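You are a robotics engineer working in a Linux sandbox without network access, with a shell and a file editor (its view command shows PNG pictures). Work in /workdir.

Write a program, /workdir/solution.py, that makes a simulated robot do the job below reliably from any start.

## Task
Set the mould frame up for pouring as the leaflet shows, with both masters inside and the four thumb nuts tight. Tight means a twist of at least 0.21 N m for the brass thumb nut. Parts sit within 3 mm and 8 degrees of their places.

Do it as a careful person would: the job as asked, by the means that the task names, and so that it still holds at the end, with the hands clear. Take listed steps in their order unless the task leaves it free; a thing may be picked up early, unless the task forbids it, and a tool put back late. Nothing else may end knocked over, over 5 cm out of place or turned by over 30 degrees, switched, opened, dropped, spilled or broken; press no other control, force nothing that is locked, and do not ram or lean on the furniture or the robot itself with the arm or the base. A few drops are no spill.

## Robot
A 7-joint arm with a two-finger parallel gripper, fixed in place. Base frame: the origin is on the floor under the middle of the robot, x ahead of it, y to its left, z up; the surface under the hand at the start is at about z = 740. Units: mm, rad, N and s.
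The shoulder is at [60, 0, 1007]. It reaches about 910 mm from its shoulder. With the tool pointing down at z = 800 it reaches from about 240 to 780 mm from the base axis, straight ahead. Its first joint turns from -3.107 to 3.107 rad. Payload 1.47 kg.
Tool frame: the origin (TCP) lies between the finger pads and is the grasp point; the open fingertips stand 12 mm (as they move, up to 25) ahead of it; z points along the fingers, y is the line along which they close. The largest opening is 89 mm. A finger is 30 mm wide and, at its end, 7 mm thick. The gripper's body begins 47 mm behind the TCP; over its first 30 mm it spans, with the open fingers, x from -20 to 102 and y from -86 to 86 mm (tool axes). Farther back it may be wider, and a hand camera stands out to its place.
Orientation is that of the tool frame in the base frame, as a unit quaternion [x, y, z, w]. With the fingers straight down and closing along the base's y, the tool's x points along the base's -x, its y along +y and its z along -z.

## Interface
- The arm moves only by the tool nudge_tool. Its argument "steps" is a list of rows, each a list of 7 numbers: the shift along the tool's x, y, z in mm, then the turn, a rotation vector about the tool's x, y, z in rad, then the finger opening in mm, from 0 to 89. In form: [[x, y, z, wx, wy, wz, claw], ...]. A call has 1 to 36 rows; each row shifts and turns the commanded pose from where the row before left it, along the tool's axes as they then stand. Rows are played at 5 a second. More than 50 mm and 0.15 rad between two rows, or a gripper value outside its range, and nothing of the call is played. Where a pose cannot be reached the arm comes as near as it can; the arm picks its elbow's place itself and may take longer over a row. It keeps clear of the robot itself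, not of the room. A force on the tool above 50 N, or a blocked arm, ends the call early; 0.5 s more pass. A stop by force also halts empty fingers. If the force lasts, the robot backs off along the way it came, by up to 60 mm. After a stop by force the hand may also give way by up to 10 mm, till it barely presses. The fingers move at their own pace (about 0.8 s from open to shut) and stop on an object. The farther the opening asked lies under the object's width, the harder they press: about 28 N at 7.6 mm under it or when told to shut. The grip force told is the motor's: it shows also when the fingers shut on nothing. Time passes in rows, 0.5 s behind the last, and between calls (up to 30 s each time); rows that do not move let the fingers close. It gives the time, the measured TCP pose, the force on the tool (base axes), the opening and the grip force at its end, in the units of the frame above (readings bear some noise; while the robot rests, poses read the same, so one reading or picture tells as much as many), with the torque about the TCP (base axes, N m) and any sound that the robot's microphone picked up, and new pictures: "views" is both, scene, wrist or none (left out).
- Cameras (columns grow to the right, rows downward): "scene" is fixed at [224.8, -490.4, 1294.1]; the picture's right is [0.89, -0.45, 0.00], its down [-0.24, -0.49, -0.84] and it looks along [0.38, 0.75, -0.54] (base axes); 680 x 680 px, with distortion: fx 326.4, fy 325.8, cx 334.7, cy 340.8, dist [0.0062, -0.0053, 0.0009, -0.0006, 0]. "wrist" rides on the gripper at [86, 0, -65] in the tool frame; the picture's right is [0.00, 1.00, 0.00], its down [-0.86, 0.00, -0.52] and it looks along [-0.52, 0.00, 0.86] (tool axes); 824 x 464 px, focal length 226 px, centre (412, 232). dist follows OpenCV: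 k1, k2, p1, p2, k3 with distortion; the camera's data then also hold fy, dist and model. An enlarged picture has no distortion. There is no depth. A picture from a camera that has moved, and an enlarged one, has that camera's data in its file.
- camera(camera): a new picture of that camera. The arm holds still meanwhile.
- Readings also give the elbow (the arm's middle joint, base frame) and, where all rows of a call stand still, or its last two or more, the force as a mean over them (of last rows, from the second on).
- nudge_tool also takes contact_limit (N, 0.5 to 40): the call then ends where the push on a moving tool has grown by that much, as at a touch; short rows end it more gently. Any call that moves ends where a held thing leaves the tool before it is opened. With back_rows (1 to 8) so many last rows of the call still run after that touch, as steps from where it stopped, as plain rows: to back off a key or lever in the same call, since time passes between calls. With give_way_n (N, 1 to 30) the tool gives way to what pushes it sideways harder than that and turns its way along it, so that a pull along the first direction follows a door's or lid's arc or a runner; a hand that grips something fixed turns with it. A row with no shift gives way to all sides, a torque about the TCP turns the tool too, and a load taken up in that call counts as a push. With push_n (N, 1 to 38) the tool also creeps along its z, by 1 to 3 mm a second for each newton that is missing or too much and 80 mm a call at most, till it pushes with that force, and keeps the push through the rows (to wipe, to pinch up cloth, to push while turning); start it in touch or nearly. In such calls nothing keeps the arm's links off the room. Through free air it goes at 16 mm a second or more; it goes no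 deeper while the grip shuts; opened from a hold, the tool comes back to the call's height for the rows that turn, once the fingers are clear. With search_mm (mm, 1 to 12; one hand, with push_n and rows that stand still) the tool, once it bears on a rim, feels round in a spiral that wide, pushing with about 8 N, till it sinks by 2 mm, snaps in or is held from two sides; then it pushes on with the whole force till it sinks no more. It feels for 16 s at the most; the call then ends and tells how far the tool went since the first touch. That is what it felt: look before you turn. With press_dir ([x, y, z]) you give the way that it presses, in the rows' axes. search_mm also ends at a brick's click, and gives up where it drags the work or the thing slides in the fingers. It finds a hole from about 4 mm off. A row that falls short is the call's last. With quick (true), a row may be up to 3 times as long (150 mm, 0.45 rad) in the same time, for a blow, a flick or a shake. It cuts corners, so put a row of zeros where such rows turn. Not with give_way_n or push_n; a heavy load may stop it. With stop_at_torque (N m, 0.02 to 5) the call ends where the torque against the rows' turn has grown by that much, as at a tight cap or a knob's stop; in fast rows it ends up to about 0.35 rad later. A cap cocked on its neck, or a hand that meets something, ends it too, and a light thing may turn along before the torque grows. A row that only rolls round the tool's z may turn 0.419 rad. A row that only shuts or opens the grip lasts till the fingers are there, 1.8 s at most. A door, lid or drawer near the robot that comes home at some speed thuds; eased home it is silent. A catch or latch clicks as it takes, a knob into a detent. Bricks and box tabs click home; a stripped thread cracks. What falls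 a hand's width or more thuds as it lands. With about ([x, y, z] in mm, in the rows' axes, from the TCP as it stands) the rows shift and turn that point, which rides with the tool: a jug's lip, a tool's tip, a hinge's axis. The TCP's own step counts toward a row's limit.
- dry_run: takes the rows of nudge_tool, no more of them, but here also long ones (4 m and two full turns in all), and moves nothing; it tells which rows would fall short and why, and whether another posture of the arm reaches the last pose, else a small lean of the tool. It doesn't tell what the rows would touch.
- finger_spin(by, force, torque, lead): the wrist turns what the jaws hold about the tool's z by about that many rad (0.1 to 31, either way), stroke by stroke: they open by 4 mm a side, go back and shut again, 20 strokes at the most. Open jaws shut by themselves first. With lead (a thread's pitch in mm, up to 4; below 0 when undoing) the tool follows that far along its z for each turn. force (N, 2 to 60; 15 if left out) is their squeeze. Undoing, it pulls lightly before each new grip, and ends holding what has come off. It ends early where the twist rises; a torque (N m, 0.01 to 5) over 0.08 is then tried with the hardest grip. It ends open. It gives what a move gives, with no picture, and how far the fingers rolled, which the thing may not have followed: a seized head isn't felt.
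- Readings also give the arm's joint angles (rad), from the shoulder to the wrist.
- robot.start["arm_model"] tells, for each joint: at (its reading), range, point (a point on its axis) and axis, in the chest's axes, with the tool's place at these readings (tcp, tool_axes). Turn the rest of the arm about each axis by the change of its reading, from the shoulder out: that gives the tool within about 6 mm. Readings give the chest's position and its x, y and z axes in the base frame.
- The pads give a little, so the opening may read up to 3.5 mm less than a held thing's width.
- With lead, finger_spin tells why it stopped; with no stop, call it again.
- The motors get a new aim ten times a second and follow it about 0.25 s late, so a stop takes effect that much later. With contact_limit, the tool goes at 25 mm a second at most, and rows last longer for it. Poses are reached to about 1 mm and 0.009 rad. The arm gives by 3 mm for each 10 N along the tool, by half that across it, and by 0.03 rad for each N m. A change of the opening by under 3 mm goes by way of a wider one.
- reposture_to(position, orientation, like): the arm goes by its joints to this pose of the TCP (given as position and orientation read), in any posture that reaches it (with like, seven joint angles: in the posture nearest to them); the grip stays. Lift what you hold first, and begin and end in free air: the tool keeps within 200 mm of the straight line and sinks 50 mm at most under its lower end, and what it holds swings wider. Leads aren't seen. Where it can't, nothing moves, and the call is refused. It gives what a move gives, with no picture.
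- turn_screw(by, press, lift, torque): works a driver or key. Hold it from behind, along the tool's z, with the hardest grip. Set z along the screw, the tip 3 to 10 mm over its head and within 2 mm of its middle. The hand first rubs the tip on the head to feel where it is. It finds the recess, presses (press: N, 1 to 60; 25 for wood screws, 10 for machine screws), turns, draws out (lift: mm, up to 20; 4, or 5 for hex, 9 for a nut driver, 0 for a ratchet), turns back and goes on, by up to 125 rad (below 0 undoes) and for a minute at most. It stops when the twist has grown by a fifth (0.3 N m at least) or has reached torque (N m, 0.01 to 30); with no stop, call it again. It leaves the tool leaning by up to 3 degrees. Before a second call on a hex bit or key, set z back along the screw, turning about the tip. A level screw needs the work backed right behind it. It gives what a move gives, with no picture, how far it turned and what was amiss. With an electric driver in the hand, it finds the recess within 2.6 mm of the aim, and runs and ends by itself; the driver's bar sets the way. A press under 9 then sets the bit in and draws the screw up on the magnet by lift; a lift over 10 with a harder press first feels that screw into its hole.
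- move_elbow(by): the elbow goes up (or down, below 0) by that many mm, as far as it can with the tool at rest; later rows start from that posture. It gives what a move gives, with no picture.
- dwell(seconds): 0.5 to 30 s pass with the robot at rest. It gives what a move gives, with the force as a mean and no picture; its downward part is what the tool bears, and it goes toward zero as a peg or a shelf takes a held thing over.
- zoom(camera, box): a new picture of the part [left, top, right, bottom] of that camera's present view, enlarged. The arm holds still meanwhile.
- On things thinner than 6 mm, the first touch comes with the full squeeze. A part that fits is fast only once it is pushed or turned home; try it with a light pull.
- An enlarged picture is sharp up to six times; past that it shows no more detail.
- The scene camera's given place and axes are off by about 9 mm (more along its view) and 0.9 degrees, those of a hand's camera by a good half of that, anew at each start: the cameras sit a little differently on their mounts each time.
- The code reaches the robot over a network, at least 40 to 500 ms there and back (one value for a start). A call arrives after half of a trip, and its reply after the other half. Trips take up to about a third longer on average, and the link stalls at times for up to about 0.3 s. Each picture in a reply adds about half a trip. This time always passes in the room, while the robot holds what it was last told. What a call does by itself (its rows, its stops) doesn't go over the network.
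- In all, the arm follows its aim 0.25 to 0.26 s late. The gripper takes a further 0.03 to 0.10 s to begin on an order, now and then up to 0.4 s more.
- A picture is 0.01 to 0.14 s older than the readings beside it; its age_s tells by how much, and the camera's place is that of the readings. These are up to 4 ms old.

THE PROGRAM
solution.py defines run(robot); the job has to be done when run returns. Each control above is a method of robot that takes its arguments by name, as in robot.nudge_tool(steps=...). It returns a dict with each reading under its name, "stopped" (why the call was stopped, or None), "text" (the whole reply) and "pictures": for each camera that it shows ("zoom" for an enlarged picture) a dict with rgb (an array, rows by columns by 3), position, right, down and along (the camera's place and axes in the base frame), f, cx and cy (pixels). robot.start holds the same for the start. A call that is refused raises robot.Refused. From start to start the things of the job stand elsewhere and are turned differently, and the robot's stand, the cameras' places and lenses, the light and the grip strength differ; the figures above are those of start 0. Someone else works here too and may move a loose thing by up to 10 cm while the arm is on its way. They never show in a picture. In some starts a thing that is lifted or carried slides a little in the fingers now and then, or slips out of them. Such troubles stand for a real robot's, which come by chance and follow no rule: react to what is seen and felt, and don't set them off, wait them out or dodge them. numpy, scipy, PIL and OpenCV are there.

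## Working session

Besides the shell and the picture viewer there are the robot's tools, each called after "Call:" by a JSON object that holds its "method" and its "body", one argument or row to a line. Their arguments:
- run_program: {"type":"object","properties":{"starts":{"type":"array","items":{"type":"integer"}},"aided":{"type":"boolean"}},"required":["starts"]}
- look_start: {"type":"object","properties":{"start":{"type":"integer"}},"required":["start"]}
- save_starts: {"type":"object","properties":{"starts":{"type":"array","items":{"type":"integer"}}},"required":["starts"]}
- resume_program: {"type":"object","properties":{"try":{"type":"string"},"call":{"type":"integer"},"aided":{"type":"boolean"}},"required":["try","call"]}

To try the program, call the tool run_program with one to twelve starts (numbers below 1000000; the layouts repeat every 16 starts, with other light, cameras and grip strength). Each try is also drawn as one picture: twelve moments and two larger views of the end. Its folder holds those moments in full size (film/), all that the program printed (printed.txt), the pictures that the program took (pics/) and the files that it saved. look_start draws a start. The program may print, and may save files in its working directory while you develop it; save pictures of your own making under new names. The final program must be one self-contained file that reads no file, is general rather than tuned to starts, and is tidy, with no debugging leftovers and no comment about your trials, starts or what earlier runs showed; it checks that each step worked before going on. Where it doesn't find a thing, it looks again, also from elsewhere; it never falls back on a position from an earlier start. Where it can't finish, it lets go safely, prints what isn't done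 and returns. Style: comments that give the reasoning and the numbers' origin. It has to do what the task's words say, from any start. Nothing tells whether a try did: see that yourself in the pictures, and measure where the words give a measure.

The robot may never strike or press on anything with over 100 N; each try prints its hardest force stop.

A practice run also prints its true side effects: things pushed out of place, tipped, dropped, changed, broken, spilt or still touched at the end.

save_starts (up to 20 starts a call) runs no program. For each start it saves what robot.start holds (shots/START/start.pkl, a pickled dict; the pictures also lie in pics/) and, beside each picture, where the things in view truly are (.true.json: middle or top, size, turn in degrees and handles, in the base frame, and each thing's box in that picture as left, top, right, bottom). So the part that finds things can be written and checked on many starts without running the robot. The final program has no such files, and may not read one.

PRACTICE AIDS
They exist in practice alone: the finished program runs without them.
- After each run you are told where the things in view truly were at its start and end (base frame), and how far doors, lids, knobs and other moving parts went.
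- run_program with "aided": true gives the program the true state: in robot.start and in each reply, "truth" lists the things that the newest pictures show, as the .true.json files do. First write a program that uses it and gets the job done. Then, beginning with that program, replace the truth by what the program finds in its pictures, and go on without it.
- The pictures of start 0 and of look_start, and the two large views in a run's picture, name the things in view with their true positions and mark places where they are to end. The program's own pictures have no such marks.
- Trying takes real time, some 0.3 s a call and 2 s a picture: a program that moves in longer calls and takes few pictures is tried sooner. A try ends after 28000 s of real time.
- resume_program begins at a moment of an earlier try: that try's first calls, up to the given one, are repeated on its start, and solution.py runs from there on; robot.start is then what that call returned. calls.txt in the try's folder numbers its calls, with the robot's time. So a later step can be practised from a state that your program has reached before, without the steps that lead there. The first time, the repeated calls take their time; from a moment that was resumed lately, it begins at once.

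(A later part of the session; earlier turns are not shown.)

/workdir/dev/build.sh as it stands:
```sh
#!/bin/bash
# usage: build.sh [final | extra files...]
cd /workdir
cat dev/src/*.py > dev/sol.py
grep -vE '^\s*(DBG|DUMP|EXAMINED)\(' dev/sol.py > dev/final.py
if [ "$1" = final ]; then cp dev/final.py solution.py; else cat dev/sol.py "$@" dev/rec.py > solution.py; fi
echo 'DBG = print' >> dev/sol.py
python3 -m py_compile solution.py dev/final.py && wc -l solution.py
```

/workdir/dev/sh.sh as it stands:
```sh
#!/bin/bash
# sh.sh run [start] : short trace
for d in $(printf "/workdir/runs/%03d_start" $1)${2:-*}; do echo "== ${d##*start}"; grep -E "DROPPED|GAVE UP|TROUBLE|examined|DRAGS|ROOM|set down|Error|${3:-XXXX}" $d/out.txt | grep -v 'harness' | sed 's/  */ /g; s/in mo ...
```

```bash
cd /workdir; ls; cd dev; ./sh.sh 52 | head -100
```

```text
__pycache__
dev
pics
runs
shots
solution.py
start0
== 60
 568 set down 0 [555.9 91.6 746.6] [ 0.6 0.5 -0.1] 12 True [ 0.2 0.6 -0. 1.9 0. 0.9 -0. ]
== 61
 583 set down 0 [502.1 54.6 746.8] [0.7 1.2 0.1] 12 True [ 0.2 0.3 0. 2.4 -0.5 0.5 1.7]
== 62
 162 set down 0 [694.3 156.5 750.3] [ 0.1 0.2 -0.8] 66 True [-0.4 1. 0.5 1.5 1. 1. -2.3]
 594 set down 0 [652.1 114.3 746.9] [ 0.9 -0.1 0.2] 45 True [-0.6 1.1 0.8 1.5 0.1 1. -1.9]
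== 63
 121 TROUBLE the blue key has left the fingers | 4.8
 167 examined blue key [502.3 14.7 772.4] 90 0.93 0.93 1.0
 184 set down 90 [ 428.5 -299. 746.8] [ 0.2 -0.3 -0.1] 0 True [ 0. 0.5 -0.7 2.2 0.5 0.7 -2. ]
 206 set down 0 [ 447.4 -299. 752.2] [-0.8 -0.4 0. ] 28 True [-0.2 0.8 -0.9 1.8 1. 1.4 0.4]
 283 set down 0 [ 428.4 -298.6 751.3] [0.1 0.1 0.3] 12 True [-0.6 0.5 -0.1 2. 0.3 0.9 0.5]
== 64
 152 set down 0 [634.8 84.2 751. ] [ 0.6 -0.2 0. ] 12 True [-0.4 0.8 0.6 1.6 -0.3 0.9 -1.9]
 602 examined funnel [297.7 573.6 765.7] 0 0.86 0.86 1.0
== 65
 191 TROUBLE the blue key finds no way into its place | 13.9
 507 examined thumb nut [460.5 57. 747.2] 180 0.0 0.0 1.0
 507 TROUBLE the thumb nut is not where it was | 41.6
 537 examined thumb nut [496.1 -34.2 747.6] 0 0.77 0.77 1.0
== 66
 161 examined blue key [ 494.3 -469. 751.3] 0 0.99 0.99 1.0
 560 set down 0 [ 355.4 -399.8 746.7] [ 0.1 -0.1 0.1] 20 True [-1.1 0.6 0.2 1.7 -0.1 1.1 0.1]
== 67
 608 set down 0 [527.9 106.6 747. ] [-0.6 0.5 0.4] 12 True [ 0. 0.5 0.2 1.9 -0.1 0.9 0.1]
== 68
== 69
 78 TROUBLE the blue key has left the fingers | 4.9
 125 examined blue key [347.9 312.8 747.1] 90 0.83 0.83 1.0
 143 set down 90 [599.4 204.7 746.4] [ 0.1 -0.6 -0.5] 0 True [ 0.6 0.7 -0.3 1.8 0.3 0.8 -2.2]
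 162 set down 0 [599.6 205.1 757.1] [ 0.2 -0.2 -0. ] 36 True [ 0.5 1. -0.6 1.2 0.9 1.6 0.6]
 182 examined blue key [615.1 189.3 747.4] 90 0.84 0.84 1.0
 201 set down 0 [600.4 204.2 755. ] [ 1.2 -0.9 -0. ] 36 True [ 0.4 1. -0.4 1.2 0.8 1.5 0.6]
 475 examined corner post [324. 783.8 770. ] 180 0.74 0.74 1.0
 492 set down 0 [599.2 205.1 769.9] [-0.1 -0.1 -0.1] 45 True [ 0.1 0.7 -0. 1.6 0.8 1.2 -2.3]
 646 TROUBLE the arm was stopped on its way: stopped in row 6: the held thing left the tool; the commanded pos
 693 examined top plate [420.4 431.6 840.9] 0 0.85 0.85 0.99
 710 examined top plate [420.3 431.8 840.8] 0 0.9 0.9 1.0
== 70
 85 examined blue key [365. -89.4 751.5] 0 1.0 1.0 1.0
== 71
 320 set down 0 [498.3 186. 769.9] [-0.1 0.5 -0.1] 28 True [ 0.8 0.2 -0.4 2.4 -1. 0.3 1.8]
 585 set down 0 [498.9 185.1 746.3] [ 0.7 -0.3 -0.4] 28 True [ 0.4 0.7 0. 1.7 -0. 1.3 0. ]
```

```bash
cd /workdir; dev/build.sh final; wc solution.py; python -m pyflakes solution.py 2>&1 | head; grep -nE "DBG|DUMP|EXAMINED|open\(|pickle|truth" solution.py | head; sed -n 1,420p solution.py
```

```text
2413 solution.py
  2413  16487 129832 solution.py
python3.13: No module named pyflakes
"""Sets the mould frame up for pouring, in the leaflet's order.

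Keys, masters, corner posts, short walls, long walls, top plate, thumb nuts, funnel.

All finding is done with the wrist camera, whose mount is first calibrated on the mould's floor. Things are found
roughly by colour in wide pictures, then to a few tenths of a millimetre by fitting their outline in enlarged ones.
Each part is looked at before the grasp, in the fingers and in its place, and the last millimetres are done by touch.
A part that has been moved or has slipped out is looked for anew, stood upright if need be, and tried again.

Units: mm, rad, N, s.
"""
import collections
import contextlib
import functools
import itertools

import cv2
import numpy as np
from scipy.optimize import least_squares
from scipy.spatial import ConvexHull, cKDTree
from scipy.spatial.transform import Rotation

X, Y, Z = np.eye(3)
DEG = np.pi / 180


class Trouble(Exception):
    """A step did not work out; the text says which and how."""


class FellShort(Trouble):
    """The arm has come only part of the way, without touching anything."""


# ---------------------------------------------------------------------------------------------------------------------
# Geometry
# ---------------------------------------------------------------------------------------------------------------------

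def norm(v):
    return np.linalg.norm(v, axis=-1)


def unit(v):
    return v / np.maximum(norm(v), 1e-9)[..., None]


def wrap(angle, period=2 * np.pi):
    return (angle + period / 2) % period - period / 2


def turn(vector):
    """The rotation matrix for a rotation vector."""
    return cv2.Rodrigues(np.asarray(vector, float))[0]


def turn_vector(matrix):
    return Rotation.from_matrix(matrix).as_rotvec()


def level(angle):
    """The horizontal unit vector with this heading."""
    return np.array([np.cos(angle), np.sin(angle), 0.0])


def heading(v):
    return np.arctan2(v[1], v[0])


class Pose:
    """A rigid frame: place p and axes R (as columns). Calling it takes points from that frame to its parent."""

    def __init__(self, p=(0, 0, 0), R=np.eye(3)):
        self.p, self.R = np.array(p, float), np.array(R, float)

    def __call__(self, points):
        return np.asarray(points, float) @ self.R.T + self.p

    def __matmul__(self, other):
        return Pose(self(other.p), self.R @ other.R)

    def inv(self):
        return Pose(-self.p @ self.R, self.R.T)

    def shifted(self, by):
        return Pose(self.p + by, self.R)

    def turned(self, vector, about):
        R = turn(vector)
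        return Pose(R @ (self.p - about) + about, R @ self.R)

    @property
    def yaw(self):
        return heading(self.R[:, 0])

    @property
    def lean(self):
        """The angle between its z axis and straight up."""
        return np.arccos(np.clip(self.R[2, 2], -1, 1))


def upright(p, yaw=0.0):
    return Pose(p, turn(Z * yaw))


def tool_axes(yaw, tilt=0.0):
    """Fingers down with the camera toward the heading yaw, then swung by tilt toward the camera's side."""
    return turn(Z * yaw) @ np.diag([1.0, -1.0, -1.0]) @ turn(Y * tilt)


def box(x, y, z):
    """The corners of a box; each extent is (from, to) or a half width."""
    return np.array(list(itertools.product(*[(-e, e) if np.isscalar(e) else e for e in (x, y, z)])), float)


def lathe(*profile, sides=32):
    """The corners of a convex solid of revolution with this (radius, height) profile."""
    ring = np.array([level(a) for a in np.arange(sides) * 2 * np.pi / sides])
    return np.concatenate([ring * r + Z * h for r, h in profile])


class Solid:
    """A shape made of convex pieces, each given by its corners."""

    def __init__(self, *pieces):
        self.pieces = pieces
        self.hulls = [ConvexHull(piece) for piece in pieces]
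        self.planes = [np.unique(hull.equations.round(5), axis=0) for hull in self.hulls]
        self.corners = np.concatenate(pieces)
        self.middle = (self.corners.min(0) + self.corners.max(0)) / 2
        self.size = np.ptp(self.corners, axis=0)

    def distances(self, points):
        """About how far the points are outside the solid; below 0 inside."""
        return np.min([(points @ planes[:, :3].T + planes[:, 3]).max(1) for planes in self.planes], axis=0)

    def hides(self, eye, points, margin=0.0):
        """Which points lie behind the solid, grown by margin, for this eye (all in the solid's frame)."""
        hidden = np.zeros(len(points), bool)
        for planes in self.planes:
            outside = planes[:, :3] @ eye + planes[:, 3] - margin
            closing = (eye - points) @ planes[:, :3].T
            crossing = outside / np.where(abs(closing) < 1e-9, 1e-9, closing)
            enters = np.where(closing >= 0, crossing, 0).max(1)
            leaves = np.where(closing < 0, crossing, 1).min(1)
            hidden |= np.maximum(enters, 0) < np.minimum(leaves, 1)
        return hidden

    def skin(self, spacing):
        """Points that cover the surface, at most about this far apart."""
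        points = []
        for piece, hull in zip(self.pieces, self.hulls):
            for a, b, c in piece[hull.simplices]:
                n = int(max(norm(b - a), norm(c - a), norm(c - b)) / spacing * 1.5) + 1
                i, j = np.nonzero(np.add.outer(np.arange(n + 1), np.arange(n + 1)) <= n)
                points.append(a + np.outer(i / n, b - a) + np.outer(j / n, c - a))
        points = np.concatenate([self.corners] + points)
        return points[np.unique(np.round(points / spacing * 1.3), axis=0, return_index=True)[1]]


# ---------------------------------------------------------------------------------------------------------------------
# The hand and the things of the job
# ---------------------------------------------------------------------------------------------------------------------

def block(x, y, z):
    """A box as its frame and its half sizes."""
    corners = box(x, y, z)
    return Pose(corners.mean(0)), np.ptp(corners, axis=0) / 2


# The hand as boxes in the tool frame: from the robot's description, and measured in pictures of it and by touch.
BODY_BOXES = [block((-22, 31), 52, (-190, -47)), block(38, 40, (-190, -70)),  # the oval body
              block((-57, -30), 25, (-120, -78)),  # connector
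              block((66, 110), 16, (-102, -55)), block((30, 80), 6, (-125, -80)),  # camera and its bracket
              block(48, 48, (-300, -190))]  # wrist


def finger_boxes(opening):
    def link(a, b, wide):
        a, b = np.array([0, *a]), np.array([0, *b])
        return Pose((a + b) / 2, turn(X * np.arctan2(*(b - a)[:0:-1]))), np.array([wide, norm(b - a) / 2 + 5, 6])

    tip, half, boxes = tip_reach(opening), opening / 2, []
    knuckle = np.array([52 + 0.3 * opening, -38 - 0.3 * opening])
    for side in (1, -1):
        inner, outer = (side * (half + 11), tip - 46), (side * (half + 26), tip - 61)
        boxes += [block(15.5, (side * half, side * (half + 7)), (tip - 39, tip)),  # pad
                  block(8, (side * (half + 7), side * (half + 13.5)), (tip - 46, tip - 8)),  # its backing
                  link(inner, (side * 20, -76), 14), link(inner, outer, 9), link(outer, knuckle * (side, 1), 9)]
    return boxes


@functools.cache
def gripper_solid(opening):
    """What the hand's own camera can see of the hand."""
    return Solid(*[frame(box(*half)) for frame, half in BODY_BOXES[:1] + finger_boxes(opening)])


def rim(height, depth, outlines=(), holes=(), spacing=3.0):
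    """Points along the edges of a level face, the way out of the face at each, and how deep its side walls go.

    An outline is a list of corners with the face on its left; a hole is (x, y, radius).
    """
    points, outward = [], []
    for corners in outlines:
        corners = np.array([(*corner, height) for corner in corners], float)
        for a, b in zip(corners, np.roll(corners, -1, 0)):
            n = max(2, int(norm(b - a) / spacing))
            points += [a + (b - a) * (i + 1) / (n + 1) for i in range(n)]
            outward += [np.cross(unit(b - a), Z)] * n
    for x, y, radius in holes:
        n = max(16, int(2 * np.pi * radius / spacing))
        for angle in np.arange(n) * 2 * np.pi / n:
            points.append((x, y, height) + radius * level(angle))
            outward.append(-level(angle))
    return np.array(points), np.array(outward), depth


def mirrored(*corners):
    """The whole outline of a shape with two mirror lines, from its corners in the first quadrant."""
    half = list(corners) + [(-x, y) for x, y in corners[::-1]]
    return half + [(-x, -y) for x, y in half]


def chroma(colours):
    """Red and blue against green, as logarithms: these don't change with the brightness."""
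    logs = np.log(colours + 6.0)
    return logs[..., 0] - logs[..., 1], logs[..., 2] - logs[..., 1]


def ramp(value, zero, one):
    return np.clip((value - zero) / (one - zero), 0, 1)


def tinted(*tints, strictness=1.0):
    """A function that tells how much colours lean from grey toward one of these (red, blue) chromas, from 0 to 1."""
    def likeness(colours):
        red, blue = chroma(colours)
        leans = [(red * r + blue * b - strictness * abs(red * b - blue * r)) / (r * r + b * b) for r, b in tints]
        return ramp(np.max(leans, axis=0), 0.25, 0.55)
    return likeness


def black(colours):
    """Under half as bright as white paper, and all but colourless."""
    red, blue = chroma(colours)
    return ramp(colours.max(-1), 115, 75) * ramp(np.hypot(red + 0.03, blue - 0.1), 0.35, 0.2)


def anodised(colours):
    """Black, or the grey of a black face that mirrors the lamp; that is bluer than a shadow on the mat."""
    red, blue = chroma(colours)
    sheen = ramp(colours.max(-1), 145, 125) * ramp(np.hypot(red + 0.01, blue - 0.17), 0.11, 0.06)
    return np.maximum(black(colours), sheen)


def acrylic(colours):
    """The clear walls take about a seventh of the red out of what lies behind them."""
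    red, blue = chroma(colours)
    return ramp(red + 0.3 * blue, -0.04, -0.085) * ramp(red, -0.42, -0.3) * ramp(abs(blue - 0.1), 0.16, 0.12)


def either_way(*axes):
    return np.array([sign * axis for axis in axes for sign in (1, -1)])


def round_stances(tilt):
    """A round part stands on its foot, lies at this tilt, or is upside down."""
    return [Z[None], lathe((np.sin(tilt * DEG), np.cos(tilt * DEG)), sides=120), -Z[None]]


class Kind:
    """A sort of thing. Its frame has the origin under its middle and z up, as it stands in the mould."""

    count = 1
    period = 0.0  # it looks the same when turned by this; 0 if it is round
    rim = None  # the edges to fit, if not the silhouette
    samples = 140  # points on its silhouette
    distinct = 0.8  # how much it speaks against an edge that the far side has the thing's colour too
    good = 0.5  # the least quality of a fit that counts as seeing it
    marks = ()  # heights at which it shows its colour to the survey
    width = 0.0  # where the fingers take it by its sides
    tips = 0.0  # how high on it the fingertips stand in a straight grip
    waist = 0.0  # the height at which a slanting grip takes it
    corner = 0.0  # how far from its middle, along x, such a grip may take it too
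    across = 0.0  # the heading of the pads on it
    wobble = 0.003  # how far it may lean toward a pad in the grip
    straddle = 2.0  # the opening at which the fingertips rest on its top
    stances = ()  # the ways to set it down, best first: for each, the directions in it that may then point up

    def __init__(self, name, solid, likeness, **more):
        self.name, self.solid, self.likeness, self.mark_likeness = name, solid, likeness, likeness
        self.radius, self.height = norm(solid.corners[:, :2]).max(), solid.corners[:, 2].max()
        self.sure = more.get("good", self.good) + 0.15  # the same where a shadow might pass for it
        self.__dict__.update(more)

    def skin(self):
        return self.solid.skin(np.clip(self.radius / 20, 3, 10))

    @property
    def core(self):
        """Points well inside it."""
        return np.concatenate([0.6 * piece + 0.4 * piece.mean(0) for piece in self.solid.pieces])

    @property
    def girth(self):
        """About how high it is when it has fallen over."""
        return min(self.width, self.height)

    def turns(self, step=10 * DEG):
        """The turns about its z axis that leave it looking the same; for a round one, in such steps."""
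        return np.arange(0, 2 * np.pi - 0.01, self.period or step)

    def centred(self, middle, R):
        return Pose(middle - R @ self.solid.middle, R)

    def resting(self, spot, R):
        """Its pose when it lies with these axes on level ground, with its middle over this spot."""
        return Pose(spot - R @ self.solid.middle * (1, 1, 0) - Z * (self.solid.corners @ R[2]).min(), R)


def toppled(R, stance):
    """A part's axes turned the shortest way into this stance."""
    up = R @ stance[np.argmax(stance @ R[2])] + 1e-6 * X
    return turn(unit(np.cross(up, Z)) * np.arctan2(norm(up[:2]), up[2])) @ R


# Sizes and colours were measured in calibrated, enlarged pictures of the parts; white paper has a brightness of 200.
TABLE = 740.0  # from the robot's description
SEAT, FLOOR_TOP, PLATE_SEAT, PLATE_TOP, ROD_TOP = 16.5, 24.0, 76.5, 84.5, 97.0  # heights in the mould frame
RODS = [(x, y) for x in (-65, 65) for y in (-50, 50)]
KEY_HOLES = [(x, y) for x in (-40, 40) for y in (-30, 30)]
FLOOR_HOLES = [(x, y, 5.5) for x, y in KEY_HOLES] + [(-22, 0, 12.5), (24, 0, 9.5)]
RACK_PITCH, RACK_FLOOR = 37.0, 8.0
RACK_SLOTS = (np.arange(4) - 1.5) * RACK_PITCH
RACK_RIBS = [slot + side for slot in RACK_SLOTS for side in (-6.8, 6.8)]
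LEAFLET_SLOPE = 60 * DEG
BOARD = Pose(R=turn(-Y * LEAFLET_SLOPE))  # the leaflet's board on its stand
ROOM_WALL = 190.0  # behind the leaflet's foot, less 10 mm in case the stand is askew

FLOOR = Kind("mould floor", Solid(box(61.9, 46.9, (SEAT, FLOOR_TOP))), None,
             rim=rim(FLOOR_TOP, 8, [mirrored((61.9, 38.4), (53.4, 38.4), (53.4, 46.9))], FLOOR_HOLES))
BASE = Kind("mould frame base", Solid(box(85, 70, (0, SEAT)), *FLOOR.solid.pieces,
                                      *[lathe((3, SEAT), (3, ROD_TOP), sides=8) + (*rod, 0) for rod in RODS]), None)
LEAFLET_BOARD = Kind("leaflet", Solid(box((7, 307), 210, (-3, 0))), None,
                     rim=rim(0, 0, [[(7, -210), (307, -210), (307, 210), (7, 210)]], spacing=10))
LEAFLET = Kind("leaflet", Solid(np.r_[box((-3, 7), 210, 0), box((153, 163), 210, (270, 270))],  # board
                                np.r_[box((0, 200), 135, 0), box((153, 170), 135, (270, 270))],  # its props
                                box((0, 200), 210, (0, 5))), None)  # foot

WOOD = tinted((0.23, -0.33))
RACK = Kind("rack", Solid(box(45, 70.5, (0, RACK_FLOOR)), *[box(45, 3.6, (0, 20)) + Y * rib for rib in RACK_RIBS]),
            WOOD, rim=rim(20, 12, [np.array(mirrored((45, 3.6))) + (0, rib) for rib in RACK_RIBS], spacing=4),
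            distinct=0.0, width=21, tips=14.5,  # it is taken by a pair of ribs
            mark_likeness=acrylic, marks=(22, 40, 62))  # the survey finds it by its walls
CRADLE = Kind("cradle", Solid(*[box(6, 70, (0, 14)) + X * x for x in (-43, 43)],
                              *[box(37, 6, (0, 8)) + Y * y for y in (-59, 59)]), WOOD)
BLOCK = Kind("wooden block", Solid(box(20, 20, (0, 30))), WOOD, period=np.pi / 2, marks=(10, 25), good=0.4)

KEY = Kind("blue key", Solid(lathe((4.5, 0), (5, 0.6), (5, 8)), lathe((6.9, 8), (6.9, 18.9), (5.7, 20.6), (3, 22))),
           tinted((-0.41, 0.46)), count=4, marks=(10, 17), width=14, tips=10.2, waist=14, stances=round_stances(90))
TOADSTOOL = Kind("toadstool master", Solid(lathe((11.8, 0), (11.8, 8), (12.7, 14), (10, 28)),
                                           lathe((16.2, 28.3), (16.2, 31.3), (12.5, 38), (7.1, 42), (2, 44.5))),
                 tinted((0.7, -0.07), (0.1, -0.25)), mark_likeness=tinted((0.7, -0.07)), marks=(32, 38),
                 width=33, tips=23.5, waist=30, good=0.25, wobble=0.05, stances=round_stances(81))
ACORN = Kind("acorn master", Solid(lathe((8.8, 0), (8.8, 10)), lathe((11.8, 10), (14, 15), (13.8, 20)),
                                   lathe((12.6, 20), (12.6, 31), (10.3, 36), (6, 40), (1, 44))),
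             tinted((0.3, -0.52), (0.35, -0.2)), marks=(25, 35), width=25.2, tips=23.5, waist=28,
             stances=round_stances(101))
POST = Kind("corner post", Solid(box(5.4, 5.4, (0, 60)), *[box(3.9, 3.9, (0, 60)) + (x, y, 0)
                                                           for x in (-7.05, 7.05) for y in (-7.05, 7.05)]),
            anodised, mark_likeness=black, count=4, period=np.pi / 2, marks=(10, 30, 52), width=22, tips=33, waist=48,
            good=0.35, straddle=14, stances=[either_way(Z), either_way(X, Y)], distinct=0.4)  # shadows are black too
WALLS = SHORT_WALL, LONG_WALL = [
    Kind(name, Solid(box(half, 2.5, (0, 59))), acrylic, count=2, period=np.pi, samples=400, width=5, tips=37, waist=48,
         corner=half - 20, good=0.35, stances=[either_way(Z), either_way(X), either_way(Y)])
    for name, half in (("short wall", 44), ("long wall", 59))]
PLATE = Kind("top plate", Solid(box(12, 37, (0, 8)), *[box(13, 37, (0, 8)) + X * x for x in (-65, 65)],
                                *[box(78, 13, (0, 8)) + Y * y for y in (-50, 50)]),
             tinted((-1.0, 0.1)), period=np.pi, width=24, tips=-4, waist=4, across=np.pi / 2,
             marks=(20,), stances=[either_way(Z)],
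             rim=rim(8, 8, [mirrored((78, 63))] + [np.array(mirrored((20, 37))[::-1]) + (x, 0) for x in (-32, 32)],
                     [(*rod, 4.1) for rod in RODS] + [(0, 0, 5.7)]))
NUT = Kind("thumb nut", Solid(lathe((7, 0), (7, 4.3)), lathe((13.7, 4.3), (13.7, 13.4))),
           tinted((0.21, -0.92), strictness=1.5), count=4, marks=(7, 12), width=27.5, tips=3.5, waist=8.5, good=0.4,
           sure=0.45, stances=round_stances(90),
           rim=rim(13.4, 9, [[13.7 * level(a)[:2] for a in np.arange(24) * 15 * DEG]], [(0, 0, 3.5)]))
ROD_TIP = Kind("rod", Solid(lathe((3, 0), (3, 11.5), (2.2, 12.5), sides=16)),
               lambda colours: 1 - PLATE.likeness(colours))
FUNNEL = Kind("funnel", Solid(lathe((5, 0), (5, 19)), lathe((8.3, 19), (8.3, 23)),
                              lathe((8.3, 23), (20, 39.6), (20, 49.7))),
              tinted((0.75, -1.05), (0.42, -0.4)), mark_likeness=tinted((0.75, -1.05)), marks=(35, 45),
              width=39.5, tips=36, waist=44.5, good=0.35, straddle=28, stances=round_stances(69))


class Thing:
    """Something on the table or in the mould, where it was last seen."""

    def __init__(self, kind, pose, stray=False):
        self.kind, self.pose = kind, pose
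        self.stray = stray  # it has been dropped or moved
        self.stuck = []  # directions in which it would not slide from where it lies
        self.width = kind.width  # between the pads, while it is held

    @property
    def middle(self):
        return self.pose(self.kind.solid.middle)

    @property
    def surroundings(self):
        """The corners of a box round it with 6 mm to spare, to aim an enlarged picture at."""
        return self.pose(self.kind.solid.middle + box(*(self.kind.solid.size / 2 + 6)))

    @property
    def skin(self):
        return self.pose(self.kind.skin)

    @property
    def top(self):
        return self.pose(self.kind.solid.corners)[:, 2].max()
```

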